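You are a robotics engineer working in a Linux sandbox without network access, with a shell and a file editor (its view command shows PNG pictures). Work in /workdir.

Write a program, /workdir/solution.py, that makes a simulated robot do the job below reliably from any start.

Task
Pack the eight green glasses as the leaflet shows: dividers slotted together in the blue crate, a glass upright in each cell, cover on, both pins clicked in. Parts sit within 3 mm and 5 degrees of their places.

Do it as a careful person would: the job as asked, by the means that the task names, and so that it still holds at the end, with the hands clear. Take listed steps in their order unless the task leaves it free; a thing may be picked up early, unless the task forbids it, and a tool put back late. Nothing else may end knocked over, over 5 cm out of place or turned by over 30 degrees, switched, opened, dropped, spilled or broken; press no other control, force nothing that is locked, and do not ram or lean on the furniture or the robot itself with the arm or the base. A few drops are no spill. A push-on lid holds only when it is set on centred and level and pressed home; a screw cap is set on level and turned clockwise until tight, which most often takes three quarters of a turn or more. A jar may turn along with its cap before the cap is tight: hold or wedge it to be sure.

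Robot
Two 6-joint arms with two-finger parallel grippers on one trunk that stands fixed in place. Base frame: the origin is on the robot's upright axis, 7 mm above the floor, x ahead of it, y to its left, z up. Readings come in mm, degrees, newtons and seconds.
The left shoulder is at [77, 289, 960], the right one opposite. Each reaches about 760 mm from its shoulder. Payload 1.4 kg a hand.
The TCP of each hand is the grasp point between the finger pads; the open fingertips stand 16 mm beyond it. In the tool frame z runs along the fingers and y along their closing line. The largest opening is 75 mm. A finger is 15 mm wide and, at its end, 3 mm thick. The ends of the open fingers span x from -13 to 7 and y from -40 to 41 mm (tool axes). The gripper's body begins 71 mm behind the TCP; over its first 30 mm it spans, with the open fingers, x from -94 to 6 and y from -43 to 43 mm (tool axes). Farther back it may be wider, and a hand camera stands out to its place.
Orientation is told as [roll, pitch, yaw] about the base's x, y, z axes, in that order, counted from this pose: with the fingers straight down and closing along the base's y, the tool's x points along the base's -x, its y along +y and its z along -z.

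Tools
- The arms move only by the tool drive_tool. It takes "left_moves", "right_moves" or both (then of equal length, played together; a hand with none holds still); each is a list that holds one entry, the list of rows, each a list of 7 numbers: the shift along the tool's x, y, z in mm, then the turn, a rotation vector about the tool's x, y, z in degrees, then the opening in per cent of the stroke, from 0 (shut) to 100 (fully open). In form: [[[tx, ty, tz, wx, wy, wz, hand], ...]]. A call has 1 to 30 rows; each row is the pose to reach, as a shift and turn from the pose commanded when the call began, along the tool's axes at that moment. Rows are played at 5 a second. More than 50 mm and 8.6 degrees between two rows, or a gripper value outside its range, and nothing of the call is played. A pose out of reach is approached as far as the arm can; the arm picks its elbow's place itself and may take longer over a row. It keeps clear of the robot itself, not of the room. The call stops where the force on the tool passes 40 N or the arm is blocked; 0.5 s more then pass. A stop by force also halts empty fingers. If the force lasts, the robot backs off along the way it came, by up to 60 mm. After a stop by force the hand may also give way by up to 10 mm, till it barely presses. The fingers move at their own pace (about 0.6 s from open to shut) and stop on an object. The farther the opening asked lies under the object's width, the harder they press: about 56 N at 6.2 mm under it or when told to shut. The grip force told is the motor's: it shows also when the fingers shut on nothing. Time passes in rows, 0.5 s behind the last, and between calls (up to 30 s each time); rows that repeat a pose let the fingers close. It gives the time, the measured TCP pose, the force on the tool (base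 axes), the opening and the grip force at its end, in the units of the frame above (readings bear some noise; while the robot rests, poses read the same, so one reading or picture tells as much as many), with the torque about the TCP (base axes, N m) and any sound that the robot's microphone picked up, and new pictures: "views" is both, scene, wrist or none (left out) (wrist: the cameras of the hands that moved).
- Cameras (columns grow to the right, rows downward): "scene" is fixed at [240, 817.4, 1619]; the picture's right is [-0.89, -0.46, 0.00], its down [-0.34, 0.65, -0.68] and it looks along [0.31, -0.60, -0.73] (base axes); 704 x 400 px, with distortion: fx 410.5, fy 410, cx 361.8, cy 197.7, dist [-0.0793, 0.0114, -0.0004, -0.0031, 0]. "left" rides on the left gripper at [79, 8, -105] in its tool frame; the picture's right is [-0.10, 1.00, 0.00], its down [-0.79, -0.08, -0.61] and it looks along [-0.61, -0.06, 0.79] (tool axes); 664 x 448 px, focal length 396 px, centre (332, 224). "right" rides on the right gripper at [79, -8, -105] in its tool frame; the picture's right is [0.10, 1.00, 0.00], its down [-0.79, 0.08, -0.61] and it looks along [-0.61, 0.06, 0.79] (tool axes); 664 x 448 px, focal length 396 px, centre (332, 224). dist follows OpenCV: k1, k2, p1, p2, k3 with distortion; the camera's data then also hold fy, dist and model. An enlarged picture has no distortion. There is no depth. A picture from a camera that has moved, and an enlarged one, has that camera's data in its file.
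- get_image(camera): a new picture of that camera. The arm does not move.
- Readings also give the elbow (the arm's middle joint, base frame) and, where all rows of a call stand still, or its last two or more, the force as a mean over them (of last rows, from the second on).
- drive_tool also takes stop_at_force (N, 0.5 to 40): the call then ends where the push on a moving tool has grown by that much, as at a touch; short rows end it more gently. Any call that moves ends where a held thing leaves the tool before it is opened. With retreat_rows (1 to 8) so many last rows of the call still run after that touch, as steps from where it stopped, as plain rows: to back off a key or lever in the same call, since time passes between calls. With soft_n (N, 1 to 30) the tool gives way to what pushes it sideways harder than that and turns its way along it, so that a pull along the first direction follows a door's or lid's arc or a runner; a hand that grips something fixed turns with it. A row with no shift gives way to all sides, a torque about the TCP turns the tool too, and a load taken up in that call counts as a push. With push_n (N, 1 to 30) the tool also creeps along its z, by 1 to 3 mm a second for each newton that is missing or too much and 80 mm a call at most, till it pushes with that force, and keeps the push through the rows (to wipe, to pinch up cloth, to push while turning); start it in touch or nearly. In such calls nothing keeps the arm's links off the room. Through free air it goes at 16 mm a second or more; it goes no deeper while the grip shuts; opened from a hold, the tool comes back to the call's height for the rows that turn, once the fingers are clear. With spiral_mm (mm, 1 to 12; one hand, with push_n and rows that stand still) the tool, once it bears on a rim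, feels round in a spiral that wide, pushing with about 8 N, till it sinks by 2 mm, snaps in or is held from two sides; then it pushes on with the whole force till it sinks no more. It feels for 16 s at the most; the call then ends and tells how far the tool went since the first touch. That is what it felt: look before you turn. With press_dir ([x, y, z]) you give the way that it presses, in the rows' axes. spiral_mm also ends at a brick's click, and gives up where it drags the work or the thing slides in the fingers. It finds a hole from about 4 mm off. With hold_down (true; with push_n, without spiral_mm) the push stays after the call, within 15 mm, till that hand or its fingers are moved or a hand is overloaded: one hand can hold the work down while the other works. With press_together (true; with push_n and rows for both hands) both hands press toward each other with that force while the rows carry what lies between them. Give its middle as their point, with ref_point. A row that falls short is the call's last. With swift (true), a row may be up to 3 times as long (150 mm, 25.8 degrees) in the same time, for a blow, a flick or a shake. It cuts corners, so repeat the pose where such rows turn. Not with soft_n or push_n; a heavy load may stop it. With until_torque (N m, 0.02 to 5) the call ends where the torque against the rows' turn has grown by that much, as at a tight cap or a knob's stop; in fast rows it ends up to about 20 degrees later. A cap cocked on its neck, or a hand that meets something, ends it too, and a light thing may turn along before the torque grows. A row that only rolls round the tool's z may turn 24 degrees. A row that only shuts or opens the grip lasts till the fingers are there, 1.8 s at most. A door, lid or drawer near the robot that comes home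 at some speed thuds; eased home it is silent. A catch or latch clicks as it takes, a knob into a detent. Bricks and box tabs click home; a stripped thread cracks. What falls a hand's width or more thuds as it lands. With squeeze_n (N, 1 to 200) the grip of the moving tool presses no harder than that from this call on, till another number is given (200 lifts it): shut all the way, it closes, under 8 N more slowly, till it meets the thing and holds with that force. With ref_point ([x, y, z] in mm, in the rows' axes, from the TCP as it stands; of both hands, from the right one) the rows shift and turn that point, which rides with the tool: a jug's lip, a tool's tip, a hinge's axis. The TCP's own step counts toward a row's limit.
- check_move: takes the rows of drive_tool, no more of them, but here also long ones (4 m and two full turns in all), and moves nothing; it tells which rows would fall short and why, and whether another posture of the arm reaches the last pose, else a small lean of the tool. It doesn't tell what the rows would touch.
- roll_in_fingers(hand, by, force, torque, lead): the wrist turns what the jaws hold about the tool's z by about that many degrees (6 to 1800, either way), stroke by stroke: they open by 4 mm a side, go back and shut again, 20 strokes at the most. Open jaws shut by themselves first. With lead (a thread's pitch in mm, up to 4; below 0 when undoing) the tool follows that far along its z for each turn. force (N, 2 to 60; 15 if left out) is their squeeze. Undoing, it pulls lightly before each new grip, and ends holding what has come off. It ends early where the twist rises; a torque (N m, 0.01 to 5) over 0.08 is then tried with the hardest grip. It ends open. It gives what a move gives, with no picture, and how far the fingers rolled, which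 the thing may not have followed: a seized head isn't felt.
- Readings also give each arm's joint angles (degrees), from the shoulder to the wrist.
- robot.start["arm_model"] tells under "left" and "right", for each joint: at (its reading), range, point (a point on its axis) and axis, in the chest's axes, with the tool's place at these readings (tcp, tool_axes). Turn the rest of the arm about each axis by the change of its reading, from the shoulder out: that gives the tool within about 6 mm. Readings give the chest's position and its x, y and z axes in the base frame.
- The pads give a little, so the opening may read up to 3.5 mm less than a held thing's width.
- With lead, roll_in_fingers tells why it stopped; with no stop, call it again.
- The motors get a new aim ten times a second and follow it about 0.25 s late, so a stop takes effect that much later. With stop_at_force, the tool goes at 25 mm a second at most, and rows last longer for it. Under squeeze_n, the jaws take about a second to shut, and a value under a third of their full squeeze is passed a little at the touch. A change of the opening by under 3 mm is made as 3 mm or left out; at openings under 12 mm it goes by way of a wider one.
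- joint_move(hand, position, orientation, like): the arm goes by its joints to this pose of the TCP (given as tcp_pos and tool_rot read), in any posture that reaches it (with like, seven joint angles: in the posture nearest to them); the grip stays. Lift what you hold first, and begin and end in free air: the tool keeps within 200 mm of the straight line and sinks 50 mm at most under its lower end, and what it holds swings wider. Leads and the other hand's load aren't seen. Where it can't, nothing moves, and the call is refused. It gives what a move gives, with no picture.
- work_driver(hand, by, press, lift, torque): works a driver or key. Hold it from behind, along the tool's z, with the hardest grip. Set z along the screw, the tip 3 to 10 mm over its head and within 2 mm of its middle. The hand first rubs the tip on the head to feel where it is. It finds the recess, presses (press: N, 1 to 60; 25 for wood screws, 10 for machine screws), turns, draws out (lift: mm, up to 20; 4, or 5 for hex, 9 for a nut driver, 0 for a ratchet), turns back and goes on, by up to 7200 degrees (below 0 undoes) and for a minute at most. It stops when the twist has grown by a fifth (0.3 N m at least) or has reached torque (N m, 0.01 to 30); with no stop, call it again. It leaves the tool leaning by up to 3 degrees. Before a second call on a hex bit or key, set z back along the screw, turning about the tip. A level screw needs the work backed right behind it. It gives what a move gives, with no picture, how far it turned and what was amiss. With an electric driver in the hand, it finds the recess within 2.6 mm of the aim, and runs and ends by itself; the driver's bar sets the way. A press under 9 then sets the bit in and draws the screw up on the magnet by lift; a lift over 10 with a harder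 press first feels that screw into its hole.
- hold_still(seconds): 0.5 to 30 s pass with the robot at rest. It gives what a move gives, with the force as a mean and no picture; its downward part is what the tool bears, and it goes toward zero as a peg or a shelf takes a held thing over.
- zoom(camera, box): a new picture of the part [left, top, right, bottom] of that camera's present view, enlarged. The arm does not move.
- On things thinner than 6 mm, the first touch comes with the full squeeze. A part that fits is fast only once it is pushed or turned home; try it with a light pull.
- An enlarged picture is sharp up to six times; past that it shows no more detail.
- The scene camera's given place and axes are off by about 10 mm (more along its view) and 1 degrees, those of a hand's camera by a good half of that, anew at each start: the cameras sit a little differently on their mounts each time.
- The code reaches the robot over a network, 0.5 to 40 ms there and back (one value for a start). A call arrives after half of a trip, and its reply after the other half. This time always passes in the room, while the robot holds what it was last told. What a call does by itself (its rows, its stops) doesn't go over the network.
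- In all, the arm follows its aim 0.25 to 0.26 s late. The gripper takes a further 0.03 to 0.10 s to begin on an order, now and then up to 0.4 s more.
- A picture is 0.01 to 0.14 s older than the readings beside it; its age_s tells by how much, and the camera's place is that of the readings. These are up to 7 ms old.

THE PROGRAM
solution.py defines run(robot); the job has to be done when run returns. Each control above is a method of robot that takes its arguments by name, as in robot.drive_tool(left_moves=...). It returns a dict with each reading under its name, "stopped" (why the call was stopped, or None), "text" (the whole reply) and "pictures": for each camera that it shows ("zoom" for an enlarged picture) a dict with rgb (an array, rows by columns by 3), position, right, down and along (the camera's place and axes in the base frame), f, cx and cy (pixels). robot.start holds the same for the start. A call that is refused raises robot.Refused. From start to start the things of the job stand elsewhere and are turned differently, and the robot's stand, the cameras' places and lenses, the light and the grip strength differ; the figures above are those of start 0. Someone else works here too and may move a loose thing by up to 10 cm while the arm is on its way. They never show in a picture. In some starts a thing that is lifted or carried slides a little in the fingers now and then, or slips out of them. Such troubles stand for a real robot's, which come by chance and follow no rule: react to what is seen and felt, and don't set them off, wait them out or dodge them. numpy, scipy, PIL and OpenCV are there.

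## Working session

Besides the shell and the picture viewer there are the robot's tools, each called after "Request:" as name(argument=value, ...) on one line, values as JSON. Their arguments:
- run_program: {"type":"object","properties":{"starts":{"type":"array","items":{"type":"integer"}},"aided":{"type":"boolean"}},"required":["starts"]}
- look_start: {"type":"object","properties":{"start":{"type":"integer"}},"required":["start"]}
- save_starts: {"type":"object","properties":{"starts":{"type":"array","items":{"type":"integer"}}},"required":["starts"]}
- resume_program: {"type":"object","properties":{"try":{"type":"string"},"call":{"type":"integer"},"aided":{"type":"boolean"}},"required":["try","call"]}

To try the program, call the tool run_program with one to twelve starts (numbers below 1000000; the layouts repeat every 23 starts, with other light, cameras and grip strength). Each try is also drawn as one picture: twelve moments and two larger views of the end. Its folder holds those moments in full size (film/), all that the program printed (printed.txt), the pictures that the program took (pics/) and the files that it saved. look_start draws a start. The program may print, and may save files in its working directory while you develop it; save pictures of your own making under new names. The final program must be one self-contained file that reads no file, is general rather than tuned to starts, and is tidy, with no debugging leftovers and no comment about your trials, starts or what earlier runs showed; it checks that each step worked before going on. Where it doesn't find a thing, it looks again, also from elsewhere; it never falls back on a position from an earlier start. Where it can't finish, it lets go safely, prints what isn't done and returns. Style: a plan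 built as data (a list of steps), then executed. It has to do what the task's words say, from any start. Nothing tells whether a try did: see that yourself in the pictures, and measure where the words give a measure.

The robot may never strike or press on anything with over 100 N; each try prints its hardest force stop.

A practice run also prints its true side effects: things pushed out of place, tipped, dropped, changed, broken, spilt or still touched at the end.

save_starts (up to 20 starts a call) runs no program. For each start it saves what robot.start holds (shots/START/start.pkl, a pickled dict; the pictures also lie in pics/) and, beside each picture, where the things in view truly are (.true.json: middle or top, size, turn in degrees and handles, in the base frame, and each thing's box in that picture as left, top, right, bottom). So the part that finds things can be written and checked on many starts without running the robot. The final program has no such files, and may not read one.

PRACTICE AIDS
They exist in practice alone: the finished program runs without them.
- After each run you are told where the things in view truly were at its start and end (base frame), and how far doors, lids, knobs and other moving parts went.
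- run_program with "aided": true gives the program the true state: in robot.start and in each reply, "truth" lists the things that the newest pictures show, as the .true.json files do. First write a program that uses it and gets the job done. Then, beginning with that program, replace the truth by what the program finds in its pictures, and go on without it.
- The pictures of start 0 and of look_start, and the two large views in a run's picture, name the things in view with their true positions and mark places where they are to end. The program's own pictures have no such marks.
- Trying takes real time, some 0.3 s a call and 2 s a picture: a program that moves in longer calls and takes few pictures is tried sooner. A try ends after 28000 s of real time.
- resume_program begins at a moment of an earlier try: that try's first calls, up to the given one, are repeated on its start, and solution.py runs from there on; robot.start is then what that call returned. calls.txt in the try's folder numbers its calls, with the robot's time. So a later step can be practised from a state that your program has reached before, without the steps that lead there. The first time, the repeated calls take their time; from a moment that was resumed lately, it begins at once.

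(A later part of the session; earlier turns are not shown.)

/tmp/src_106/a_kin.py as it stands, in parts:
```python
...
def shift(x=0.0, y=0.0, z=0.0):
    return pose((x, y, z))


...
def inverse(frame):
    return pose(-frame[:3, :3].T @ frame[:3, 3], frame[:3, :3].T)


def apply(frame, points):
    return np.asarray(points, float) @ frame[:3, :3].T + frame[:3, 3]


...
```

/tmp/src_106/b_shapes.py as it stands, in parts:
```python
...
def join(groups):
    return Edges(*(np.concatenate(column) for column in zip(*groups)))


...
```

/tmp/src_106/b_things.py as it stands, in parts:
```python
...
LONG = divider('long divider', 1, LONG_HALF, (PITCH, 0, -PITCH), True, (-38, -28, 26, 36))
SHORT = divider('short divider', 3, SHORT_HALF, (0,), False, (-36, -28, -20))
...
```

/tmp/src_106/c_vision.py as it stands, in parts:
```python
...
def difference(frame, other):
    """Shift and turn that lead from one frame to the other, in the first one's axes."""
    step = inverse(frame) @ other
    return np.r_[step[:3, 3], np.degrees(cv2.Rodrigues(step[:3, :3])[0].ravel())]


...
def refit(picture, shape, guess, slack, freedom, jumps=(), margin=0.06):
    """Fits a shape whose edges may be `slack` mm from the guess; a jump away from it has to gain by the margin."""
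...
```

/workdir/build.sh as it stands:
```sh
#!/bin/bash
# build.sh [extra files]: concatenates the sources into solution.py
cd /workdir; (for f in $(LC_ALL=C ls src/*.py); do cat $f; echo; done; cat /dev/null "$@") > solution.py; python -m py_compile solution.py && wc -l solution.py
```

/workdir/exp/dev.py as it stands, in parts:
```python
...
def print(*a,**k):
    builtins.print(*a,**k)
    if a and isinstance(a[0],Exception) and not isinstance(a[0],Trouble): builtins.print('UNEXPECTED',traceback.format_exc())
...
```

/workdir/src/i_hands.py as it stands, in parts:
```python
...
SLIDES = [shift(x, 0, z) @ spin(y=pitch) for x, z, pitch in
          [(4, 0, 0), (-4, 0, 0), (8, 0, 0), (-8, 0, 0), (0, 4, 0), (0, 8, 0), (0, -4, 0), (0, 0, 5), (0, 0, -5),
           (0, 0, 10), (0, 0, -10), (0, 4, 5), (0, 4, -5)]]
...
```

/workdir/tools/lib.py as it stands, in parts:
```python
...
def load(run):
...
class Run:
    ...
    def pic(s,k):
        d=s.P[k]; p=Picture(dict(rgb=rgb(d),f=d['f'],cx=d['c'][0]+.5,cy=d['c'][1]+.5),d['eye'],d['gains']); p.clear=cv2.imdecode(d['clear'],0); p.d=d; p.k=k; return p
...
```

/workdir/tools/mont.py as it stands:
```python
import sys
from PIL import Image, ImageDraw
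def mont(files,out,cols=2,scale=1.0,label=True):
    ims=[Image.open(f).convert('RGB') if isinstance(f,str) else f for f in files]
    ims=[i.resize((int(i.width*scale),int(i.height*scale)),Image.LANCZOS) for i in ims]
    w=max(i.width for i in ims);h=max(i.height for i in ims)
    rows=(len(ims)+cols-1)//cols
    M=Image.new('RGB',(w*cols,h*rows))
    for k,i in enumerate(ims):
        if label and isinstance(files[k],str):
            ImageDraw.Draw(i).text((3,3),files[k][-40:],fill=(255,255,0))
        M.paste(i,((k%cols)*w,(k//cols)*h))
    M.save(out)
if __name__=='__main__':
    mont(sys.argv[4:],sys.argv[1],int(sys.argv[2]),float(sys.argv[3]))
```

Request:
run_program(starts=[325,331,328,324,327,329,312,315], aided=true)

```text
start 325: the program ran to its end; ended at 232 s after 152 calls; force stops 0; side effects: none; picture: runs/112_start325/film.png
truly, at the start (base frame, mm): blue glass crate middle [387.0, 21.0, 766.0], turned 82.0 degrees; long divider middle [383.0, 392.0, 771.0], turned 7.0 degrees; short divider middle [453.0, 442.0, 771.0], turned 7.0 degrees; short divider middle [304.0, 425.0, 771.0], turned 7.0 degrees; short divider middle [374.0, 475.0, 771.0], turned 7.0 degrees; green dessert glass middle [551.0, -202.0, 784.0], turned -85.0 degrees; green dessert glass middle [576.0, -269.0, 784.0], turned 175.0 degrees; green dessert glass middle [619.0, -353.0, 781.0], turned -62.0 degrees; green dessert glass middle [471.0, -209.0, 784.0], turned -85.0 degrees; green dessert glass middle [477.0, -288.0, 784.0], turned -85.0 degrees; green dessert glass middle [484.0, -368.0, 784.0], turned -85.0 degrees; green dessert glass middle [391.0, -215.0, 784.0], turned -85.0 degrees; green dessert glass middle [358.0, -302.0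, 784.0], turned -29.0 degrees; clear crate cover middle [394.0, 296.0, 784.0], turned 7.0 degrees; red locking pin middle [550.0, -349.0, 761.0], turned 12.0 degrees; red locking pin middle [348.0, -406.0, 761.0], turned -136.0 degrees
truly, at the end (base frame, mm): blue glass crate middle [387.0, 21.0, 766.0], turned 82.0 degrees; long divider middle [387.0, 21.0, 767.0], turned -98.0 degrees; short divider middle [453.0, 442.0, 771.0], turned 7.0 degrees; short divider middle [304.0, 425.0, 771.0], turned 7.0 degrees; short divider middle [374.0, 475.0, 771.0], turned 7.0 degrees; green dessert glass middle [551.0, -202.0, 784.0], turned -85.0 degrees; green dessert glass middle [576.0, -269.0, 784.0], turned 175.0 degrees; green dessert glass middle [619.0, -353.0, 781.0], turned -62.0 degrees; green dessert glass middle [471.0, -209.0, 784.0], turned -85.0 degrees; green dessert glass middle [477.0, -288.0, 784.0], turned -85.0 degrees; green dessert glass middle [484.0, -368.0, 784.0], turned -85.0 degrees; green dessert glass middle [391.0, -215.0, 784.0], turned -85.0 degrees; green dessert glass middle [358.0, -302.0, 784.0], turned -29.0 degrees; clear crate cover middle [394.0, 296.0, 784.0], turned 7.0 degrees; red locking pin middle [550.0, -349.0, 761.0], turned 12.0 degrees; red locking pin middle [348.0, -406.0, 761.0], turned -136.0 degrees

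start 331: the program ran to its end; ended at 332 s after 218 calls; force stops 0; side effects: none; picture: runs/112_start331/film.png
truly, at the start (base frame, mm): blue glass crate middle [417.0, -93.0, 773.0], turned -143.0 degrees; long divider middle [504.0, 255.0, 778.0], turned -14.0 degrees; short divider middle [587.0, 278.0, 778.0], turned -14.0 degrees; short divider middle [441.0, 314.0, 778.0], turned -14.0 degrees; short divider middle [524.0, 337.0, 778.0], turned -14.0 degrees; green dessert glass middle [480.0, -365.0, 791.0], turned -106.0 degrees; green dessert glass middle [458.0, -442.0, 791.0], turned -106.0 degrees; green dessert glass middle [436.0, -519.0, 791.0], turned -106.0 degrees; green dessert glass middle [352.0, -334.0, 791.0], turned -34.0 degrees; green dessert glass middle [381.0, -420.0, 791.0], turned -106.0 degrees; green dessert glass middle [376.0, -490.0, 791.0], turned -103.0 degrees; green dessert glass middle [234.0, -397.0, 791.0], turned 160.0 degrees; green dessert glass middle [298.0, -444.0, 791.0], turned -179.0 degrees; clear crate cover middle [481.0, 162.0, 790.0], turned -14.0 degrees; red locking pin middle [155.0, -497.0, 759.0], turned -154.0 degrees; red locking pin middle [285.0, -320.0, 767.0], turned 0.0 degrees
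truly, at the end (base frame, mm): blue glass crate middle [389.0, -82.0, 773.0], turned -102.0 degrees; long divider middle [390.0, -82.0, 774.0], turned -102.0 degrees; short divider middle [587.0, 278.0, 778.0], turned -14.0 degrees; short divider middle [441.0, 314.0, 778.0], turned -14.0 degrees; short divider middle [524.0, 337.0, 778.0], turned -14.0 degrees; green dessert glass middle [480.0, -365.0, 791.0], turned -106.0 degrees; green dessert glass middle [458.0, -442.0, 791.0], turned -106.0 degrees; green dessert glass middle [436.0, -519.0, 791.0], turned -106.0 degrees; green dessert glass middle [352.0, -334.0, 791.0], turned -34.0 degrees; green dessert glass middle [381.0, -420.0, 791.0], turned -106.0 degrees; green dessert glass middle [376.0, -490.0, 791.0], turned -103.0 degrees; green dessert glass middle [234.0, -397.0, 791.0], turned 160.0 degrees; green dessert glass middle [298.0, -444.0, 791.0], turned -179.0 degrees; clear crate cover middle [481.0, 162.0, 790.0], turned -14.0 degrees; red locking pin middle [155.0, -497.0, 759.0], turned -154.0 degrees; red locking pin middle [285.0, -320.0, 767.0], turned 0.0 degrees

start 328: the program ran to its end; ended at 322 s after 197 calls; force stops 0; side effects: none; picture: runs/112_start328/film.png
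truly, at the start (base frame, mm): blue glass crate middle [488.0, 59.0, 769.0], turned 176.0 degrees; long divider middle [562.0, 354.0, 774.0], turned -9.0 degrees; short divider middle [643.0, 384.0, 774.0], turned -9.0 degrees; short divider middle [494.0, 407.0, 774.0], turned -9.0 degrees; short divider middle [575.0, 437.0, 774.0], turned -9.0 degrees; green dessert glass middle [513.0, -258.0, 787.0], turned -103.0 degrees; green dessert glass middle [495.0, -336.0, 787.0], turned -103.0 degrees; green dessert glass middle [529.0, -424.0, 784.0], turned -90.0 degrees; green dessert glass middle [459.0, -181.0, 782.0], turned 174.0 degrees; green dessert glass middle [417.0, -319.0, 787.0], turned -103.0 degrees; green dessert glass middle [407.0, -409.0, 787.0], turned -80.0 degrees; green dessert glass middle [374.0, -203.0, 787.0], turned -100.0 degrees; green dessert glass middle [271.0, -225.0, 784.0], turned -52.0 degrees; clear crate cover middle [547.0, 259.0, 786.0], turned -9.0 degrees; red locking pin middle [343.0, -284.0, 763.0], turned -40.0 degrees; glass board middle [403.0, -315.0, 758.0], turned -103.0 degrees
truly, at the end (base frame, mm): blue glass crate middle [364.0, 13.0, 769.0], turned 84.0 degrees; long divider middle [364.0, 12.0, 770.0], turned -96.0 degrees; short divider middle [643.0, 384.0, 774.0], turned -9.0 degrees; short divider middle [494.0, 407.0, 774.0], turned -9.0 degrees; short divider middle [575.0, 437.0, 774.0], turned -9.0 degrees; green dessert glass middle [513.0, -258.0, 787.0], turned -103.0 degrees; green dessert glass middle [495.0, -336.0, 787.0], turned -103.0 degrees; green dessert glass middle [529.0, -424.0, 784.0], turned -90.0 degrees; green dessert glass middle [459.0, -181.0, 782.0], turned 174.0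 degrees; green dessert glass middle [417.0, -319.0, 787.0], turned -103.0 degrees; green dessert glass middle [407.0, -409.0, 787.0], turned -80.0 degrees; green dessert glass middle [374.0, -203.0, 787.0], turned -100.0 degrees; green dessert glass middle [271.0, -225.0, 784.0], turned -52.0 degrees; clear crate cover middle [547.0, 259.0, 786.0], turned -9.0 degrees; red locking pin middle [277.0, -336.0, 763.0], turned -107.0 degrees; red locking pin middle [343.0, -284.0, 763.0], turned -40.0 degrees

start 324: the program ran to its end; ended at 362 s after 216 calls; force stops 0; side effects: none; picture: runs/112_start324/film.png
truly, at the start (base frame, mm): blue glass crate middle [444.0, 17.0, 765.0], turned 1.0 degrees; long divider middle [444.0, 423.0, 770.0], turned 7.0 degrees; short divider middle [514.0, 473.0, 770.0], turned 7.0 degrees; short divider middle [365.0, 456.0, 770.0], turned 7.0 degrees; short divider middle [435.0, 507.0, 770.0], turned 7.0 degrees; green dessert glass middle [516.0, -111.0, 775.0], turned -133.0 degrees; green dessert glass middle [584.0, -268.0, 783.0], turned -84.0 degrees; green dessert glass middle [629.0, -361.0, 783.0], turned 2.0 degrees; green dessert glass middle [501.0, -216.0, 783.0], turned -134.0 degrees; green dessert glass middle [517.0, -315.0, 783.0], turned 140.0 degrees; green dessert glass middle [343.0, -309.0, 780.0], turned -1.0 degrees; green dessert glass middle [386.0, -186.0, 783.0], turned 122.0 degrees; green dessert glass middle [425.0, -285.0, 783.0], turned -84.0 degrees; clear crate cover middle [455.0, 328.0, 783.0], turned 7.0 degrees; red locking pin middle [522.0, -380.0, 760.0], turned 12.0 degrees; divider board middle [448.0, 393.0, 752.0], turned -83.0 degrees
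truly, at the end (base frame, mm): blue glass crate middle [359.0, 40.0, 765.0], turned -84.0 degrees; long divider middle [360.0, 39.0, 766.0], turned -84.0 degrees; short divider middle [514.0, 473.0, 770.0], turned 7.0 degrees; short divider middle [365.0, 456.0, 770.0], turned 7.0 degrees; short divider middle [435.0, 507.0, 770.0], turned 7.0 degrees; green dessert glass middle [516.0, -111.0, 775.0], turned -133.0 degrees; green dessert glass middle [584.0, -268.0, 783.0], turned -84.0 degrees; green dessert glass middle [629.0, -361.0, 783.0], turned 2.0 degrees; green dessert glass middle [501.0, -216.0, 783.0], turned -134.0 degrees; green dessert glass middle [517.0, -315.0, 783.0], turned 140.0 degrees; green dessert glass middle [343.0, -309.0, 780.0], turned -1.0 degrees; green dessert glass middle [386.0, -186.0, 783.0], turned 122.0 degrees; green dessert glass middle [425.0, -285.0, 783.0], turned -84.0 degrees; clear crate cover middle [455.0, 328.0, 783.0], turned 7.0 degrees; divider board middle [448.0, 393.0, 752.0], turned -83.0 degrees

start 327: the program ran to its end; ended at 286 s after 174 calls; force stops 0; side effects: none; picture: runs/112_start327/film.png
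truly, at the start (base frame, mm): blue glass crate middle [432.0, -42.0, 769.0], turned -179.0 degrees; long divider middle [445.0, 365.0, 774.0], turned -4.0 degrees; short divider middle [523.0, 402.0, 774.0], turned -4.0 degrees; short divider middle [373.0, 411.0, 774.0], turned -4.0 degrees; short divider middle [450.0, 448.0, 774.0], turned -4.0 degrees; green dessert glass middle [511.0, -257.0, 787.0], turned -92.0 degrees; green dessert glass middle [523.0, -323.0, 787.0], turned -93.0 degrees; green dessert glass middle [530.0, -423.0, 787.0], turned -69.0 degrees; green dessert glass middle [521.0, -182.0, 779.0], turned -33.0 degrees; green dessert glass middle [380.0, -335.0, 787.0], turned -144.0 degrees; green dessert glass middle [426.0, -414.0, 787.0], turned -92.0 degrees; green dessert glass middle [329.0, -223.0, 787.0], turned 68.0 degrees; green dessert glass middle [264.0, -332.0, 784.0], turned 174.0 degrees; clear crate cover middle [439.0, 269.0, 786.0], turned -4.0 degrees; red locking pin middle [366.0, -412.0, 776.0], turned -92.0 degrees; red locking pin middle [306.0, -410.0, 776.0], turned -92.0 degrees
truly, at the end (base frame, mm): blue glass crate middle [375.0, -7.0, 769.0], turned -66.0 degrees; long divider middle [374.0, -7.0, 770.0], turned -66.0 degrees; short divider middle [523.0, 402.0, 774.0], turned -4.0 degrees; short divider middle [373.0, 411.0, 774.0], turned -4.0 degrees; short divider middle [450.0, 448.0, 774.0], turned -4.0 degrees; green dessert glass middle [511.0, -257.0, 787.0], turned -92.0 degrees; green dessert glass middle [523.0, -323.0, 787.0], turned -93.0 degrees; green dessert glass middle [530.0, -423.0, 787.0], turned -69.0 degrees; green dessert glass middle [521.0, -182.0, 779.0], turned -33.0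 degrees; green dessert glass middle [380.0, -335.0, 787.0], turned -144.0 degrees; green dessert glass middle [426.0, -414.0, 787.0], turned -92.0 degrees; green dessert glass middle [329.0, -223.0, 787.0], turned 68.0 degrees; green dessert glass middle [264.0, -332.0, 784.0], turned 174.0 degrees; clear crate cover middle [439.0, 269.0, 786.0], turned -4.0 degrees; red locking pin middle [366.0, -412.0, 776.0], turned -92.0 degrees; red locking pin middle [306.0, -410.0, 776.0], turned -92.0 degrees

start 329: the program ran to its end; ended at 297 s after 191 calls; force stops 0; side effects: none; picture: runs/112_start329/film.png
truly, at the start (base frame, mm): blue glass crate middle [469.0, 109.0, 768.0], turned 6.0 degrees; long divider middle [420.0, 432.0, 773.0], turned 5.0 degrees; short divider middle [491.0, 481.0, 773.0], turned 5.0 degrees; short divider middle [342.0, 467.0, 773.0], turned 5.0 degrees; short divider middle [413.0, 516.0, 773.0], turned 5.0 degrees; green dessert glass middle [569.0, -84.0, 778.0], turned 140.0 degrees; green dessert glass middle [595.0, -243.0, 786.0], turned -78.0 degrees; green dessert glass middle [650.0, -317.0, 786.0], turned 155.0 degrees; green dessert glass middle [451.0, -81.0, 778.0], turned 82.0 degrees; green dessert glass middle [524.0, -229.0, 786.0], turned 13.0 degrees; green dessert glass middle [508.0, -336.0, 786.0], turned 175.0 degrees; green dessert glass middle [422.0, -197.0, 786.0], turned -78.0 degrees; green dessert glass middle [439.0, -275.0, 786.0], turned -78.0 degrees; clear crate cover middle [429.0, 337.0, 785.0], turned 5.0 degrees; red locking pin middle [363.0, -235.0, 762.0], turned 115.0 degrees; red locking pin middle [444.0, -325.0, 762.0], turned 17.0 degrees
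truly, at the end (base frame, mm): blue glass crate middle [339.0, 72.0, 768.0], turned -91.0 degrees; long divider middle [339.0, 72.0, 769.0], turned -91.0 degrees; short divider middle [491.0, 481.0, 773.0], turned 5.0 degrees; short divider middle [342.0, 467.0, 773.0], turned 5.0 degrees; short divider middle [413.0, 516.0, 773.0], turned 5.0 degrees; green dessert glass middle [569.0, -84.0, 778.0], turned 140.0 degrees; green dessert glass middle [595.0, -243.0, 786.0], turned -78.0 degrees; green dessert glass middle [650.0, -317.0, 786.0], turned 155.0 degrees; green dessert glass middle [451.0, -81.0, 778.0], turned 82.0 degrees; green dessert glass middle [524.0, -229.0, 786.0], turned 13.0 degrees; green dessert glass middle [508.0, -336.0, 786.0], turned 175.0 degrees; green dessert glass middle [422.0, -197.0, 786.0], turned -78.0 degrees; green dessert glass middle [439.0, -275.0, 786.0], turned -78.0 degrees; clear crate cover middle [429.0, 337.0, 785.0], turned 5.0 degrees; red locking pin middle [363.0, -235.0, 762.0], turned 115.0 degrees; red locking pin middle [444.0, -325.0, 762.0], turned 17.0 degrees

start 312: the program ran to its end; ended at 304 s after 186 calls; force stops 0; side effects: none; picture: runs/112_start312/film.png
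truly, at the start (base frame, mm): blue glass crate middle [484.0, 236.0, 755.0], turned 149.0 degrees; long divider middle [420.0, 583.0, 760.0], turned 15.0 degrees; short divider middle [482.0, 643.0, 760.0], turned 15.0 degrees; short divider middle [336.0, 605.0, 760.0], turned 15.0 degrees; short divider middle [398.0, 665.0, 760.0], turned 15.0 degrees; green dessert glass middle [596.0, 2.0, 774.0], turned -79.0 degrees; green dessert glass middle [632.0, -68.0, 774.0], turned 55.0 degrees; green dessert glass middle [627.0, -155.0, 774.0], turned -79.0 degrees; green dessert glass middle [526.0, 10.0, 774.0], turned 27.0 degrees; green dessert glass middle [551.0, -87.0, 774.0], turned 21.0 degrees; green dessert glass middle [549.0, -171.0, 774.0], turned -79.0 degrees; green dessert glass middle [410.0, 1.0, 774.0], turned 38.0 degrees; green dessert glass middle [433.0, -93.0, 774.0], turned -170.0 degrees; clear crate cover middle [444.0, 490.0, 773.0], turned 15.0 degrees; red locking pin middle [395.0, -195.0, 744.0], turned 130.0 degrees; red locking pin middle [431.0, -194.0, 762.0], turned -79.0 degrees
truly, at the end (base frame, mm): blue glass crate middle [387.0, 210.0, 755.0], turned 102.0 degrees; long divider middle [387.0, 210.0, 756.0], turned -78.0 degrees; short divider middle [482.0, 643.0, 760.0], turned 15.0 degrees; short divider middle [336.0, 605.0, 760.0], turned 15.0 degrees; short divider middle [398.0, 665.0, 760.0], turned 15.0 degrees; green dessert glass middle [596.0, 2.0, 774.0], turned -79.0 degrees; green dessert glass middle [632.0, -68.0, 774.0], turned 55.0 degrees; green dessert glass middle [627.0, -155.0, 774.0], turned -79.0 degrees; green dessert glass middle [526.0, 10.0, 774.0], turned 27.0 degrees; green dessert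 glass middle [551.0, -87.0, 774.0], turned 21.0 degrees; green dessert glass middle [549.0, -171.0, 774.0], turned -79.0 degrees; green dessert glass middle [410.0, 1.0, 774.0], turned 38.0 degrees; green dessert glass middle [433.0, -93.0, 774.0], turned -170.0 degrees; clear crate cover middle [467.0, 509.0, 773.0], turned 15.0 degrees; divider board middle [427.0, 554.0, 742.0], turned -75.0 degrees

start 315: the program ran to its end; ended at 840 s after 595 calls; force stops 0; side effects: none; picture: runs/112_start315/film.png
truly, at the start (base frame, mm): blue glass crate middle [422.0, 201.0, 762.0], turned -33.0 degrees; long divider middle [365.0, 566.0, 767.0], turned 17.0 degrees; short divider middle [424.0, 629.0, 767.0], turned 17.0 degrees; short divider middle [280.0, 584.0, 767.0], turned 17.0 degrees; short divider middle [339.0, 647.0, 767.0], turned 17.0 degrees; green dessert glass middle [595.0, -14.0, 780.0], turned -82.0 degrees; green dessert glass middle [606.0, -94.0, 780.0], turned -82.0 degrees; green dessert glass middle [638.0, -161.0, 780.0], turned -95.0 degrees; green dessert glass middle [516.0, -26.0, 780.0], turned -82.0 degrees; green dessert glass middle [527.0, -105.0, 780.0], turned -82.0 degrees; green dessert glass middle [375.0, -65.0, 780.0], turned 0.0 degrees; green dessert glass middle [437.0, -37.0, 780.0], turned -82.0 degrees; green dessert glass middle [402.0, -169.0, 780.0], turned 7.0 degrees; clear crate cover middle [393.0, 475.0, 780.0], turned 17.0 degrees; red locking pin middle [479.0, -193.0, 769.0], turned -82.0 degrees; red locking pin middle [577.0, -182.0, 757.0], turned -75.0 degrees
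truly, at the end (base frame, mm): blue glass crate middle [343.0, 174.0, 762.0], turned -73.0 degrees; long divider middle [383.0, 146.0, 769.0], turned -72.0 degrees; short divider middle [423.0, 629.0, 767.0], turned 17.0 degrees; short divider middle [280.0, 584.0, 767.0], turned 17.0 degrees; short divider middle [339.0, 647.0, 767.0], turned 17.0 degrees; green dessert glass middle [595.0, -14.0, 780.0], turned -82.0 degrees; green dessert glass middle [606.0, -94.0, 780.0], turned -82.0 degrees; green dessert glass middle [638.0, -161.0, 780.0], turned -95.0 degrees; green dessert glass middle [516.0, -26.0, 780.0], turned -82.0 degrees; green dessert glass middle [527.0, -105.0, 780.0], turned -82.0 degrees; green dessert glass middle [375.0, -65.0, 780.0], turned 0.0 degrees; green dessert glass middle [437.0, -37.0, 780.0], turned -82.0 degrees; green dessert glass middle [402.0, -169.0, 780.0], turned 7.0 degrees; clear crate cover middle [393.0, 475.0, 780.0], turned 17.0 degrees; red locking pin middle [479.0, -193.0, 769.0], turned -82.0 degrees; red locking pin middle [577.0, -182.0, 757.0], turned -75.0 degrees
```

```bash
cd /workdir && ./build.sh; for s in 325 331 328 324 327 329 312 315; do echo "== $s"; grep -vE "  fit|see_held|cal |ROUTE|CRATE_MOVE|crate_move|LOCATE|locate_crate|take ->" runs/112_start$s/out.txt | cut -c1-130 | awk '{k=$0; sub(/^\[[^]]*\] /,"",k); split(k,a," "); printf "%s ", (a[1]=="offer"||a[1]=="rock")? a[1] ":" substr(a[3],1,1) : (a[1]=="CARRY"? "\n" a[2] : (a[1]=="TAKE"||a[1]=="ROCK"||a[1]=="insert")? "" : k)}'; echo; done; echo; awk '/NOTE off/{c++} c' runs/112_start315/out.txt | grep -vE "see_crate" | head -75 | cut -c1-150; python3 - <<'E'
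import pickle
D=pickle.load(open('runs/112_start312/dev.pkl','rb')); last=None
for d in D['pics']:
    for t in d['truth'] or []:
        if 'cover' in t['name']:
            if t['centre']!=last: print('prev seen',globals().get('pn'),'now',d['n'],d['t'],d['hand'],d['held'],t['centre'],d['tool'][:3,3].round())
            last=t['centre']; pn=d['n']
E
grep -E "TAKE|REGRIP|CARRY" runs/112_start312/out.txt | cut -c1-80
```

```text
2445 solution.py
== 325

long  NOTE off by 7  rock:F offer:F  rock:F offer:F REGRIP offer:T  cpu 13 
== 331
 SET_DOWN [372.  -84.  752.2] 
long  NOTE off by 7  rock:F offer:F  rock:F offer:F REGRIP  rock:F offer:F offer:T  cpu 27 
== 328
 SET_DOWN [372.   12.  746.2] 
long  NOTE off by 7  rock:F offer:F  rock:F offer:F REGRIP offer:T  cpu 33 
== 324
 the crate is not between the fingers  SET_DOWN [356.   44.  744.1] 
long  NOTE off by 7  rock:F offer:F  rock:F offer:F REGRIP offer:T  cpu 70 
== 327
 SET_DOWN [372.   -4.  748.5] 
long  NOTE off by 7  rock:F offer:F  rock:F offer:F REGRIP offer:T  cpu 32 
== 329
 SET_DOWN [340.   76.  745.6] 
long  NOTE off by 7  rock:F offer:F offer:F REGRIP offer:T  cpu 24 
== 312
 SET_DOWN [388.  204.  734.1] 
long  NOTE off by -7  rock:F offer:F offer:F REGRIP offer:T  cpu 31 
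== 315
 SET_DOWN [356.  172.  737.2] 
long  NOTE off by -7  rock:F offer:F  rock:F offer:F REGRIP offer:F offer:F offer:F REGRIP offer:F offer:F offer:F REGRIP offer:F offer:F offer:F REGRIP offer:F offer:F offer:F REGRIP offer:F offer:T the long divider does not show in its seat 
long 
long 
long 
long 
long 
long 
long 
long 
long 
long  the long divider is not where it was 
long  the long divider is not where it was 
long 
long 
long 
long 
long 
long  the long divider is not where it was 
long  the long divider is not where it was 
long  the hand does not get down to the long divider 
long 
long no hand can take the long divider to its place 
long no hand can take the long divider to its place 
long no hand can take the long divider to its place 
long no hand can take the long divider to its place 
long no hand can take the long divider to its place 
long no hand can take the long divider to its place Not done: slot the long divider into the crate cpu 69 

[112 199s p43] NOTE off by -7
[113 200s p43] take -> width 2.2 lag [ 0.1 -0.5  0.2 -0.1  0.   0.1]
[115 202s p44]   fit see_held 0.74 35 [-7.  -0.2  0.5 -0.6 -0.5 -0.3]
[115 202s p44] see_held -> width 2.2 true-est [ 1.5 -1.  -3.3] yaw 0.5 tilt 0/1.2
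[117 206s p45]   fit see_held 0.83 39 [-7.  -0.2  0.5 -0.6 -0.6 -0.3]
[117 206s p45] see_held -> width 2.2 true-est [ 0.5  1.1 -0.9] yaw 0.6 tilt 0/0.7
[121 210s p46]   fit see_held 0.79 37 [-6.9 -0.2  0.5 -0.6 -0.5 -0.2]
[121 210s p46] see_held -> width 2.2 true-est [-0.  -0.8 -0.7] yaw -0.1 tilt 1/0.5
[123 211s p47]   fit see_held 0.81 38 [-6.9 -0.2  0.5 -0.6 -0.5 -0.2]
[123 211s p47] see_held -> width 2.2 true-est [-0.3 -0.7 -0.4] yaw 0.1 tilt 0/0.5
[127 217s p47] ROCK 19.0 0.056
[127 217s p47] rock -> False 19.0
[127 217s p47] offer -> False (0, 0, 0) 19.0
[130 220s p48]   fit see_held 0.57 26 [-1.2  0.1 -0.5 -0.   0.6  0. ]
[130 220s p48] see_held -> width 2.2 true-est [ 5.3 -0.   3.7] yaw 1.5 tilt 7/1.0
[134 224s p49]   fit see_held 0.58 28 [ 0.4  0.   0.2 -0.1 -0.5  0. ]
[134 224s p49] see_held -> width 2.2 true-est [ 9.3 -1.7  3.1] yaw -0.1 tilt 7/0.6
[137 226s p50]   fit see_held 0.72 34 [-3.3 -0.   0.3 -0.1 -0.6  0.1]
[137 226s p50] see_held -> width 2.2 true-est [4.9 0.1 3.2] yaw 1.2 tilt 7/0.5
[140 230s p50] ROCK 18.1 0.036
[140 230s p50] rock -> False 18.1
[140 230s p50] offer -> False (0, 0, 0) 18.1
[141 232s p50] REGRIP
[149 247s p51]   fit see_grip 0.48 56 [-3.4  0.  -0.   0.6  0.   0.2]
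[152 250s p52]   fit see_held 0.51 24 [-0.9 -0.2 -0.4 -0.5  0.5 -0.3]
[152 250s p52] see_held -> width 2.2 true-est [ 1.2 10.9 -1.4] yaw 0.6 tilt 0/0.7
[154 254s p53]   fit see_held 0.48 22 [-0.6 -0.3 -0.3 -0.6  0.3 -0.3]
[154 254s p53] see_held -> width 2.2 true-est [15.8 -0.9  0.7] yaw 0.4 tilt 1/0.4
[158 258s p54]   fit see_held 0.49 23 [-0.7 -0.3 -0.3 -0.5  0.5 -0.2]
[158 258s p54] see_held -> width 2.2 true-est [15.6  0.1  0.1] yaw -0.0 tilt 0/0.3
[162 260s p55]   fit see_held 0.49 23 [-0.6 -0.3 -0.3 -0.5  0.4 -0.2]
[162 260s p55] see_held -> width 2.2 true-est [14.5  0.2  1.4] yaw 0.1 tilt 0/0.2
[168 270s p55] offer -> False [0. 0. 0.] 18.0
[171 273s p56]   fit see_held 0.48 22 [-0.5 -0.1 -0.2 -0.1  0.1  0.1]
[171 273s p56] see_held -> width 2.2 true-est [15.4 -0.3  5. ] yaw 1.3 tilt 8/0.7
[174 274s p57]   fit see_held 0.48 22 [-0.4 -0.  -0.1 -0.1  0.1  0.1]
[174 274s p57] see_held -> width 2.2 true-est [15.6 -0.3  5.8] yaw 0.9 tilt 7/0.4
[179 282s p57] offer -> False [-2.5 -0.  -0. ] 16.8
[182 285s p58]   fit see_held 0.48 22 [-0.2 -0.  -0.  -0.1 -0.   0.1]
[182 285s p58] see_held -> width 2.2 true-est [15.9 -0.9  5.8] yaw 1.2 tilt 8/0.1
[187 288s p59]   fit see_held 0.48 22 [-0.1 -0.  -0.  -0.1 -0.1  0.1]
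[187 288s p59] see_held -> width 2.2 true-est [15.8 -0.4  6.1] yaw 0.2 tilt 8/0.1
[189 288s p60]   fit see_held 0.48 22 [-0.1 -0.  -0.  -0.1 -0.1  0.1]
[189 288s p60] see_held -> width 2.2 true-est [16.  -0.5  5.1] yaw 1.1 tilt 8/0.1
[194 296s p60] offer -> False [2.5 0.  0. ] 17.1
[195 298s p60] REGRIP
[203 312s p61]   fit see_grip 0.50 57 [-0.   0.3 -0.   0.5  0.   0.4]
[206 315s p62]   fit see_held 0.55 26 [ 0.7 -0.3  0.2 -0.6 -0.6 -0.3]
[206 315s p62] see_held -> width 2.2 true-est [-0.2 13.  -0.4] yaw 0.7 tilt 0/0.6
[208 319s p63]   fit see_held 0.52 24 [-0.4 -0.3 -0.2 -0.6  0.  -0.3]
[208 319s p63] see_held -> width 2.2 true-est [16.8 -0.1 -0.1] yaw 0.5 tilt 1/0.5
[212 323s p64]   fit see_held 0.52 24 [ 0.2 -0.3  0.  -0.6 -0.  -0.3]
[212 323s p64] see_held -> width 2.2 true-est [17.7  0.   0.4] yaw 0.2 tilt 0/0.2
[215 324s p65]   fit see_held 0.50 23 [-0.4 -0.3 -0.2 -0.5  0.3 -0.2]
[215 324s p65] see_held -> width 2.2 true-est [17.6 -0.4  0.6] yaw 0.0 tilt 0/0.7
[220 333s p65] offer -> False [0 0 0] 17.2
[223 335s p66]   fit see_held 0.51 24 [ 0.5 -0.1  0.2 -0.1 -0.7  0. ]
[223 335s p66] see_held -> width 2.2 true-est [17.9 -0.5  6.6] yaw 1.2 tilt 8/1.3
[226 337s p67]   fit see_held 0.52 24 [-0.  -0.1 -0.  -0.2 -0.3  0.1]
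[226 337s p67] see_held -> width 2.2 true-est [17.3  0.2  5.3] yaw 1.0 tilt 7/0.5
[231 345s p67] offer -> False [ 0 -2  0] 15.9
[234 348s p68]   fit see_held 0.50 23 [-0.1 -0.   0.  -0.  -0.2  0.1]
[234 348s p68] see_held -> width 2.2 true-est [17.6 -0.   7.4] yaw 1.1 tilt 8/0.6
[237 349s p69]   fit see_held 0.50 23 [ 0.2 -0.   0.1 -0.  -0.3  0.1]
[237 349s p69] see_held -> width 2.2 true-est [18.5 -0.2  6.3] yaw 0.9 tilt 8/0.2
[241 355s p69] offer -> False [0 2 0] 15.7
[242 357s p69] REGRIP
[250 371s p70]   fit see_grip 0.52 63 [ 0.8  0.4  0.   0.6 -0.   0.3]
[253 374s p71]   fit see_held 0.53 25 [ 0.6 -0.3  0.1 -0.5 -0.3 -0.3]
[253 374s p71] see_held -> width 2.2 true-est [ 0.8 18.3 -0.3] yaw 0.6 tilt 0/0.3
[255 378s p72]   fit see_held 0.54 25 [ 0.6 -0.3  0.1 -0.7 -0.5 -0.3]
[255 378s p72] see_held -> width 2.2 true-est [21.9 -0.3 -0. ] yaw 0.4 tilt 0/0.3
[259 382s p73]   fit see_held 0.52 24 [ 0.7 -0.3  0.2 -0.6 -0.5 -0.3]
[259 382s p73] see_held -> width 2.2 true-est [22.3 -0.5  0.3] yaw 0.1 tilt 1/0.2
[261 383s p74]   fit see_held 0.53 25 [ 0.6 -0.3  0.1 -0.6 -0.3 -0.3]
prev seen None now 6 11.4 left None [444.0, 490.0, 773.0] [ 448.  204. 1003.]
prev seen 110 now 112 211.5 left None [467.0, 510.0, 773.0] [361. 506. 832.]
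prev seen 116 now 123 222.5 left long divider [467.0, 509.0, 773.0] [388. 569. 843.]
[87 176s p37] TAKE left crate [483.2 229.2 757.1] tilt 0 lean 0 cost 22.2 grip 2
[108 203s p42] CARRY long divider 1 call 108 cpu 29
[110 207s p43] TAKE left long divider [419.1 577.7 764. ] tilt 0 lean 5 cost 0.8
[148 254s p51] REGRIP
```

```bash
cd /workdir && cat > tools/t_regrip.py <<'E'
from lib import *
for run in sorted(glob.glob('runs/11[12]_start*')):
    R=Run(run)
    for k,who,e,frame,guess in R.D['fits']:
        if who!='see_grip': continue
        kind=LONG if np.ptp(e['points'][:,0])>200 else SHORT; p=R.pic(k)
        T=min((t for t in p.d['truth'] if kind.name in t['name']),key=lambda t:np.linalg.norm(t['centre']-apply(guess,kind.middle)))
        true=apply(inverse(guess),T['centre'])[0]; out=[]
        for J in (SLIDES[:4],[shift(x) for x in range(-24,25,4) if x]):
            f=refit(p,kind.shape,guess,5,(4,1,0.3,5,0.1,1),J); out.append('%5.1f (%.2f %d)'%(difference(guess,f.frame)[0],f.share,f.count))
        prof=' '.join('%2.0f'%(100*refit(p,kind.shape,guess@shift(x),5,(0.1,1,0.3,5,0.1,1)).share) for x in range(-24,25,3))
        print(run[5:],k,kind.name[:5],'true~%5.1f'%true,*out,'|',prof)
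E
python3 tools/t_regrip.py
```

```text
111_start323 50 long  true~  0.3   6.0 (0.74 64)   6.0 (0.74 64) | 55 46 47 48 49 51 49 46 51 55 74 56 53 59 60 66 70
111_start323 51 long  true~ -5.6  -0.3 (0.64 56)  -0.3 (0.64 56) | 48 51 46 51 45 48 48 48 65 43 48 56 54 58 59 67 67
111_start323 77 short true~-13.2  -5.0 (0.71 49)  -5.0 (0.71 49) | 35 32 36 46 56 64 66 58 55 51 44 49 41 48 55 73 73
111_start323 78 short true~ -8.2  -2.5 (0.80 51)  -2.5 (0.80 51) | 35 34 33 41 49 56 57 80 74 67 62 55 44 40 37 35 54
111_start325 45 long  true~  8.3   9.6 (0.75 110)   9.6 (0.75 110) | 60 59 57 59 60 60 62 63 64 65 66 75 68 66 70 70 65
111_start325 46 long  true~ -1.3  -0.2 (0.73 106)  -0.2 (0.73 106) | 58 56 56 58 59 60 62 64 73 63 65 65 61 63 66 65 62
111_start325 63 short true~ -8.9  -6.6 (0.73 91)  -6.6 (0.73 91) | 47 44 44 44 56 58 66 67 59 57 56 52 45 39 39 39 37
111_start325 64 short true~ -2.3  -0.0 (0.77 62)  -0.0 (0.77 62) | 40 40 43 42 41 43 48 57 77 61 54 54 48 48 44 46 45
111_start326 49 long  true~ 12.1   6.6 (0.70 93)  15.2 (0.72 94) | 59 58 58 57 58 60 60 63 64 63 67 64 66 69 62 65 67
111_start326 50 long  true~  5.5  -0.1 (0.69 92)  -0.1 (0.69 92) | 66 60 57 57 61 60 59 63 69 64 65 64 64 66 68 68 66
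111_start328 56 long  true~  6.7  -2.9 (0.51 48)  12.0 (0.70 59) | 45 44 46 47 48 47 48 51 51 55 56 57 70 60 66 68 67
111_start328 66 long  true~ 13.6   5.2 (0.57 52)  26.6 (0.70 58) | 45 44 45 45 48 46 47 52 52 52 56 58 59 58 65 63 67
111_start328 67 long  true~  8.4  13.6 (0.69 74)  24.6 (0.73 61) | 57 56 56 52 51 53 51 51 52 54 54 55 61 64 62 66 69
111_start328 68 long  true~ -5.2   0.2 (0.62 71)   0.2 (0.62 71) | 55 57 57 52 51 51 52 53 62 53 54 56 54 58 63 62 67
111_start328 85 short true~-13.2  -8.5 (0.74 60)  -8.5 (0.74 60) | 35 35 33 41 52 69 68 59 41 39 38 43 45 38 41 34 38
111_start328 86 short true~ -4.6   0.4 (0.72 49)   0.4 (0.72 49) | 24 27 28 33 26 38 45 56 72 65 52 49 37 39 31 36 30
111_start331 124 short true~  5.9  -0.5 (0.61 38)  -0.5 (0.61 38) | 16 22 16 30 46 67 34 49 60 45 29 39 34 34 37 41 49
111_start332 45 long  true~-18.7  -9.1 (0.59 49)  22.6 (0.79 41) | 52 46 47 44 44 59 48 47 51 45 50 49 49 55 61 72 81
111_start332 46 long  true~ -9.6  -0.7 (0.64 49)  -0.7 (0.64 49) | 41 40 41 42 40 40 40 43 53 46 48 49 49 52 67 63 65
111_start332 63 short true~ -1.6   7.1 (0.90 37)   9.6 (0.91 30) | 15 16 17 16 18 21 21 26 42 53 59 85 71 66 53 27 28
111_start332 64 short true~ -8.8  -0.2 (0.83 40)  -0.2 (0.83 40) | 18 20 24 23 24 34 54 56 83 71 52 32 48 64 48 36 30
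111_start333 58 long  true~ -2.0  -5.5 (0.76 48)  20.8 (0.81 34) | 39 39 44 49 49 43 77 53 46 54 58 59 70 76 73 85 71
111_start333 59 long  true~  3.5   0.3 (0.79 41)   0.3 (0.79 41) | 35 36 37 40 38 42 42 47 77 55 58 64 72 80 78 78 63
111_start333 77 short true~ -4.0  -7.4 (0.88 43)  -7.4 (0.88 43) | 19 27 37 42 44 63 53 58 50 22 21 25 26 29 22 22 17
111_start333 78 short true~  3.3   6.1 (0.68 19)  26.1 (0.81 22) | 30 29 21 28 21 34 23 42 33 35 68 17 14  9 10 39 53
111_start333 79 short true~ -2.7  -6.1 (0.88 44)  -6.1 (0.88 44) | 20 37 39 36 40 59 88 42 53 31 22 21 25 25 28 18 18
111_start333 80 short true~  3.0   0.3 (0.87 34)   0.3 (0.87 34) | 15 14 16 15 18 29 38 52 88 57 32 29 42 25 23  6  3
111_start334 47 long  true~ 20.6  10.7 (0.65 70)  10.7 (0.65 70) | 54 47 47 46 45 49 50 49 47 50 51 56 55 52 55 59 60
111_start334 48 long  true~  9.8   0.1 (0.70 86)   0.1 (0.70 86) | 57 57 55 58 57 56 58 59 70 56 57 56 59 60 64 63 64
111_start334 67 short true~  2.5  -7.0 (0.72 60)  -7.0 (0.72 60) | 34 33 33 32 44 57 62 58 39 41 36 35 41 37 33 39 33
111_start334 68 short true~  9.5   1.0 (0.78 53)   1.0 (0.78 53) | 32 32 32 34 37 36 45 56 62 63 51 47 47 31 30 31 39
112_start312 52 long  true~ 12.2  11.3 (0.69 60)  11.3 (0.69 60) | 49 46 44 45 47 48 51 49 51 53 54 54 65 59 60 60 58
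112_start312 53 long  true~  0.9   0.1 (0.66 82)   0.1 (0.66 82) | 57 51 52 53 52 53 52 52 66 51 55 57 55 55 60 62 63
112_start315 51 long  true~  4.4  -3.4 (0.48 56)  12.2 (0.68 78) | 58 50 47 51 49 46 49 49 48 49 52 51 68 54 54 61 58
112_start315 61 long  true~  8.8  -0.0 (0.50 57)  16.7 (0.67 70) | 55 50 49 49 46 46 47 49 50 50 50 55 55 57 55 60 61
112_start315 70 long  true~ 13.9   0.8 (0.52 63)  21.9 (0.70 81) | 60 54 50 51 52 52 51 52 53 52 52 54 56 58 61 65 63
112_start315 80 long  true~ 20.9   0.1 (0.51 59) -29.6 (0.76 68) | 57 50 48 49 50 49 49 50 50 49 52 52 54 58 59 59 63
112_start315 90 long  true~ 26.2  -1.8 (0.47 51)  25.2 (0.62 59) | 56 50 48 47 48 44 46 46 50 49 48 53 55 53 54 58 59
112_start324 67 long  true~ -0.8  -5.6 (0.72 55)  -5.6 (0.72 55) | 44 48 50 46 45 49 73 49 55 64 57 56 63 65 57 52 52
112_start324 68 long  true~  4.8  -0.1 (0.63 46)  -0.1 (0.63 46) | 46 46 47 51 49 51 52 54 63 54 63 64 62 65 65 51 51
112_start325 45 long  true~ -6.1  -4.7 (0.72 105)  -4.7 (0.72 105) | 58 59 58 61 59 63 68 63 63 63 59 62 62 67 67 64 63
112_start325 46 long  true~ -1.4   0.3 (0.78 117)   0.3 (0.78 117) | 65 63 63 63 64 65 68 69 77 70 72 72 69 66 72 69 65
112_start327 52 long  true~ 10.6   7.9 (0.67 49)  17.3 (0.70 49) | 48 44 45 44 42 45 47 48 50 53 55 61 55 63 63 61 60
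112_start327 53 long  true~  2.7  -0.4 (0.71 53)  -0.4 (0.71 53) | 42 43 44 43 46 48 49 53 71 46 53 58 56 56 60 56 57
112_start328 63 long  true~  1.8   6.8 (0.65 72)  23.5 (0.67 64) | 54 56 53 50 50 52 53 53 52 52 60 56 56 56 58 62 66
112_start328 64 long  true~ -5.0  -0.0 (0.63 71)  -0.0 (0.63 71) | 54 51 50 50 52 49 50 50 63 52 53 62 57 61 63 65 69
112_start329 53 long  true~ -5.0 -11.3 (0.73 61)  16.5 (0.80 43) | 44 44 46 51 66 51 42 53 44 58 57 58 63 76 81 73 57
112_start329 54 long  true~  6.4  -0.2 (0.69 47)  -0.2 (0.69 47) | 46 41 44 42 47 45 52 51 68 49 60 71 69 75 77 57 58
112_start331 55 long  true~ 19.3   5.9 (0.65 59)   5.9 (0.65 59) | 50 47 44 43 43 47 47 47 49 52 65 48 50 60 59 60 66
112_start331 56 long  true~ 13.4   0.5 (0.61 54)   0.5 (0.61 54) | 42 42 44 44 46 48 46 47 57 52 49 57 57 53 56 54 59
```

```bash
cd /workdir && cat > tools/t_regrip.py <<'E'
from lib import *
from multiprocessing import Pool
def one(run):
    R=Run(run); L=[]
    for k,who,e,frame,guess in R.D['fits']:
        if who!='see_grip': continue
        kind=LONG if np.ptp(e['points'][:,0])>200 else SHORT; p=R.pic(k)
        T=min((t for t in p.d['truth'] if kind.name in t['name']),key=lambda t:np.linalg.norm(t['centre']-apply(guess,kind.middle)))
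        true=apply(inverse(guess),T['centre'])[0]; t0=time.process_time()
        xs=np.arange(-24,24.1,1.5)
        S=np.array([refit(p,kind.shape,guess@shift(x),5,(0.1,1,0.3,5,0.1,1)).share for x in xs]); out=[]
        for peak in (S-ndimage.median_filter(S,9,mode='nearest'),S-ndimage.grey_opening(S,9,mode='nearest'),-ndimage.gaussian_laplace(S,1.5,mode='nearest')):
            x=xs[peak.argmax()]
            f=refit(p,kind.shape,guess,5,(4,1,0.3,5,0.1,1),SLIDES[:4]+[shift(x)]); out.append('%5.1f>%5.1f'%(x,difference(guess,f.frame)[0]))
        L.append(' '.join([run[5:],'%3d'%k,kind.name[:5],'true~%5.1f old %5.1f |'%(true,difference(guess,frame)[0]),'  '.join(out),'%.1fs'%(time.process_time()-t0)]))
    return L
with Pool(8) as P:
    for L in P.map(one,sorted(glob.glob('runs/11[12]_start*'))): print('\n'.join(L))
E
python3 tools/t_regrip.py
```

```text
111_start323  50 long  true~  0.3 old   6.0 |   6.0>  6.0    6.0>  6.0    6.0>  6.0 0.3s
111_start323  51 long  true~ -5.6 old  -0.3 |   0.0> -0.3    0.0> -0.3    0.0> -0.3 0.3s
111_start323  77 short true~-13.2 old  -5.0 |  -7.5> -5.0   -7.5> -5.0   -7.5> -5.0 0.3s
111_start323  78 short true~ -8.2 old  -2.5 |  -3.0> -2.5   22.5> -2.5   24.0> -2.5 0.3s
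111_start325  45 long  true~  8.3 old   9.6 |   9.0>  9.6    9.0>  9.6    9.0>  9.6 0.5s
111_start325  46 long  true~ -1.3 old  -0.2 |   0.0> -0.2    0.0> -0.2   -1.5> -0.2 0.5s
111_start325  63 short true~ -8.9 old  -6.6 |  -3.0> -6.6   -3.0> -6.6   -4.5> -6.6 0.3s
111_start325  64 short true~ -2.3 old  -0.0 |   0.0> -0.0    0.0> -0.0    0.0> -0.0 0.3s
111_start326  49 long  true~ 12.1 old   6.6 |  15.0> 15.3   22.5>  6.6    6.0>  6.6 0.5s
111_start326  50 long  true~  5.5 old  -0.1 |   0.0> -0.1  -24.0> -0.1   -1.5> -0.1 0.4s
111_start328  56 long  true~  6.7 old  -2.9 |  12.0> 12.0   12.0> 12.0   12.0> 12.0 0.4s
111_start328  66 long  true~ 13.6 old   5.2 |  19.5> 18.9   19.5> 18.9   19.5> 18.9 0.4s
111_start328  67 long  true~  8.4 old  13.6 |  13.5> 13.6   13.5> 13.6   13.5> 13.6 0.4s
111_start328  68 long  true~ -5.2 old   0.2 |   0.0>  0.2    0.0>  0.2    0.0>  0.2 0.4s
111_start328  85 short true~-13.2 old  -8.5 |  -9.0> -8.5   -9.0> -8.5   -7.5> -8.5 0.3s
111_start328  86 short true~ -4.6 old   0.4 |   0.0>  0.4    0.0>  0.4    1.5>  0.4 0.3s
111_start331 124 short true~  5.9 old  -0.5 |  -9.0> -0.5   -9.0> -0.5  -10.5> -7.6 0.3s
111_start332  45 long  true~-18.7 old  -9.1 |  -9.0> -9.1   24.0> 22.6   -9.0> -9.1 0.3s
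111_start332  46 long  true~ -9.6 old  -0.7 |  -1.5> -0.7   -1.5> -0.7   -1.5> -0.7 0.3s
111_start332  63 short true~ -1.6 old   7.1 |   7.5>  7.1    7.5>  7.1    9.0>  7.1 0.2s
111_start332  64 short true~ -8.8 old  -0.2 |   0.0> -0.2    0.0> -0.2   15.0> -0.2 0.2s
111_start333  58 long  true~ -2.0 old  -5.5 |  -6.0> -5.5   -6.0> -5.5   -6.0> -5.5 0.3s
111_start333  59 long  true~  3.5 old   0.3 |   0.0>  0.3    0.0>  0.3    0.0>  0.3 0.3s
111_start333  77 short true~ -4.0 old  -7.4 |  -7.5> -7.4   -7.5> -7.4   -7.5> -7.4 0.2s
111_start333  78 short true~  3.3 old   6.1 |   6.0>  4.9   24.0> 26.1    6.0>  4.9 0.2s
111_start333  79 short true~ -2.7 old  -6.1 |  -6.0> -6.1   -6.0> -6.1   -6.0> -6.1 0.2s
111_start333  80 short true~  3.0 old   0.3 |   0.0>  0.3    0.0>  0.3    0.0>  0.3 0.2s
111_start334  47 long  true~ 20.6 old  10.7 |  10.5> 10.7   10.5> 10.7   10.5> 10.7 0.4s
111_start334  48 long  true~  9.8 old   0.1 |   0.0>  0.1    0.0>  0.1    0.0>  0.1 0.4s
111_start334  67 short true~  2.5 old  -7.0 |  -7.5> -7.0   -7.5> -7.0   -6.0> -7.0 0.3s
111_start334  68 short true~  9.5 old   1.0 |   1.5>  1.0    1.5>  1.0    1.5>  1.0 0.3s
112_start312  52 long  true~ 12.2 old  11.3 |  12.0> 11.3   12.0> 11.3   12.0> 11.3 0.4s
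112_start312  53 long  true~  0.9 old   0.1 |   0.0>  0.1    0.0>  0.1    0.0>  0.1 0.4s
112_start315  51 long  true~  4.4 old  -3.4 |  12.0> 12.2   12.0> 12.2   12.0> 12.2 0.4s
112_start315  61 long  true~  8.8 old  -0.0 |  16.5> 16.8   16.5> 16.8   16.5> 16.8 0.4s
112_start315  70 long  true~ 13.9 old   0.8 |  22.5> 21.8  -24.0>-29.0  -24.0>-29.0 0.4s
112_start315  80 long  true~ 20.9 old   0.1 |  15.0>  0.1  -24.0>-29.6  -24.0>-29.6 0.4s
112_start315  90 long  true~ 26.2 old  -1.8 |   0.0> -1.8  -24.0>-22.1  -24.0>-22.1 0.3s
112_start324  67 long  true~ -0.8 old  -5.6 |  -6.0> -5.6   -6.0> -5.6   -6.0> -5.6 0.4s
112_start324  68 long  true~  4.8 old  -0.1 |   0.0> -0.1   10.5> -0.1    0.0> -0.1 0.3s
112_start325  45 long  true~ -6.1 old  -4.7 |  -4.5> -4.7   -4.5> -4.7   -4.5> -4.7 0.5s
112_start325  46 long  true~ -1.4 old   0.3 |   0.0>  0.3    0.0>  0.3    0.0>  0.3 0.5s
112_start327  52 long  true~ 10.6 old   7.9 |   7.5>  7.9    7.5>  7.9    7.5>  7.9 0.4s
112_start327  53 long  true~  2.7 old  -0.4 |   0.0> -0.4    0.0> -0.4    0.0> -0.4 0.4s
112_start328  63 long  true~  1.8 old   6.8 |   7.5>  6.8    7.5>  6.8    7.5>  6.8 0.4s
112_start328  64 long  true~ -5.0 old  -0.0 |   0.0> -0.0    0.0> -0.0    0.0> -0.0 0.4s
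112_start329  53 long  true~ -5.0 old -11.3 | -12.0>-11.3  -12.0>-11.3  -12.0>-11.3 0.4s
112_start329  54 long  true~  6.4 old  -0.2 |   0.0> -0.2    0.0> -0.2   16.5> -0.2 0.3s
112_start331  55 long  true~ 19.3 old   5.9 |   6.0>  5.9    6.0>  5.9    6.0>  5.9 0.3s
112_start331  56 long  true~ 13.4 old   0.5 |   1.5>  0.5    1.5>  0.5    1.5>  0.5 0.3s
```

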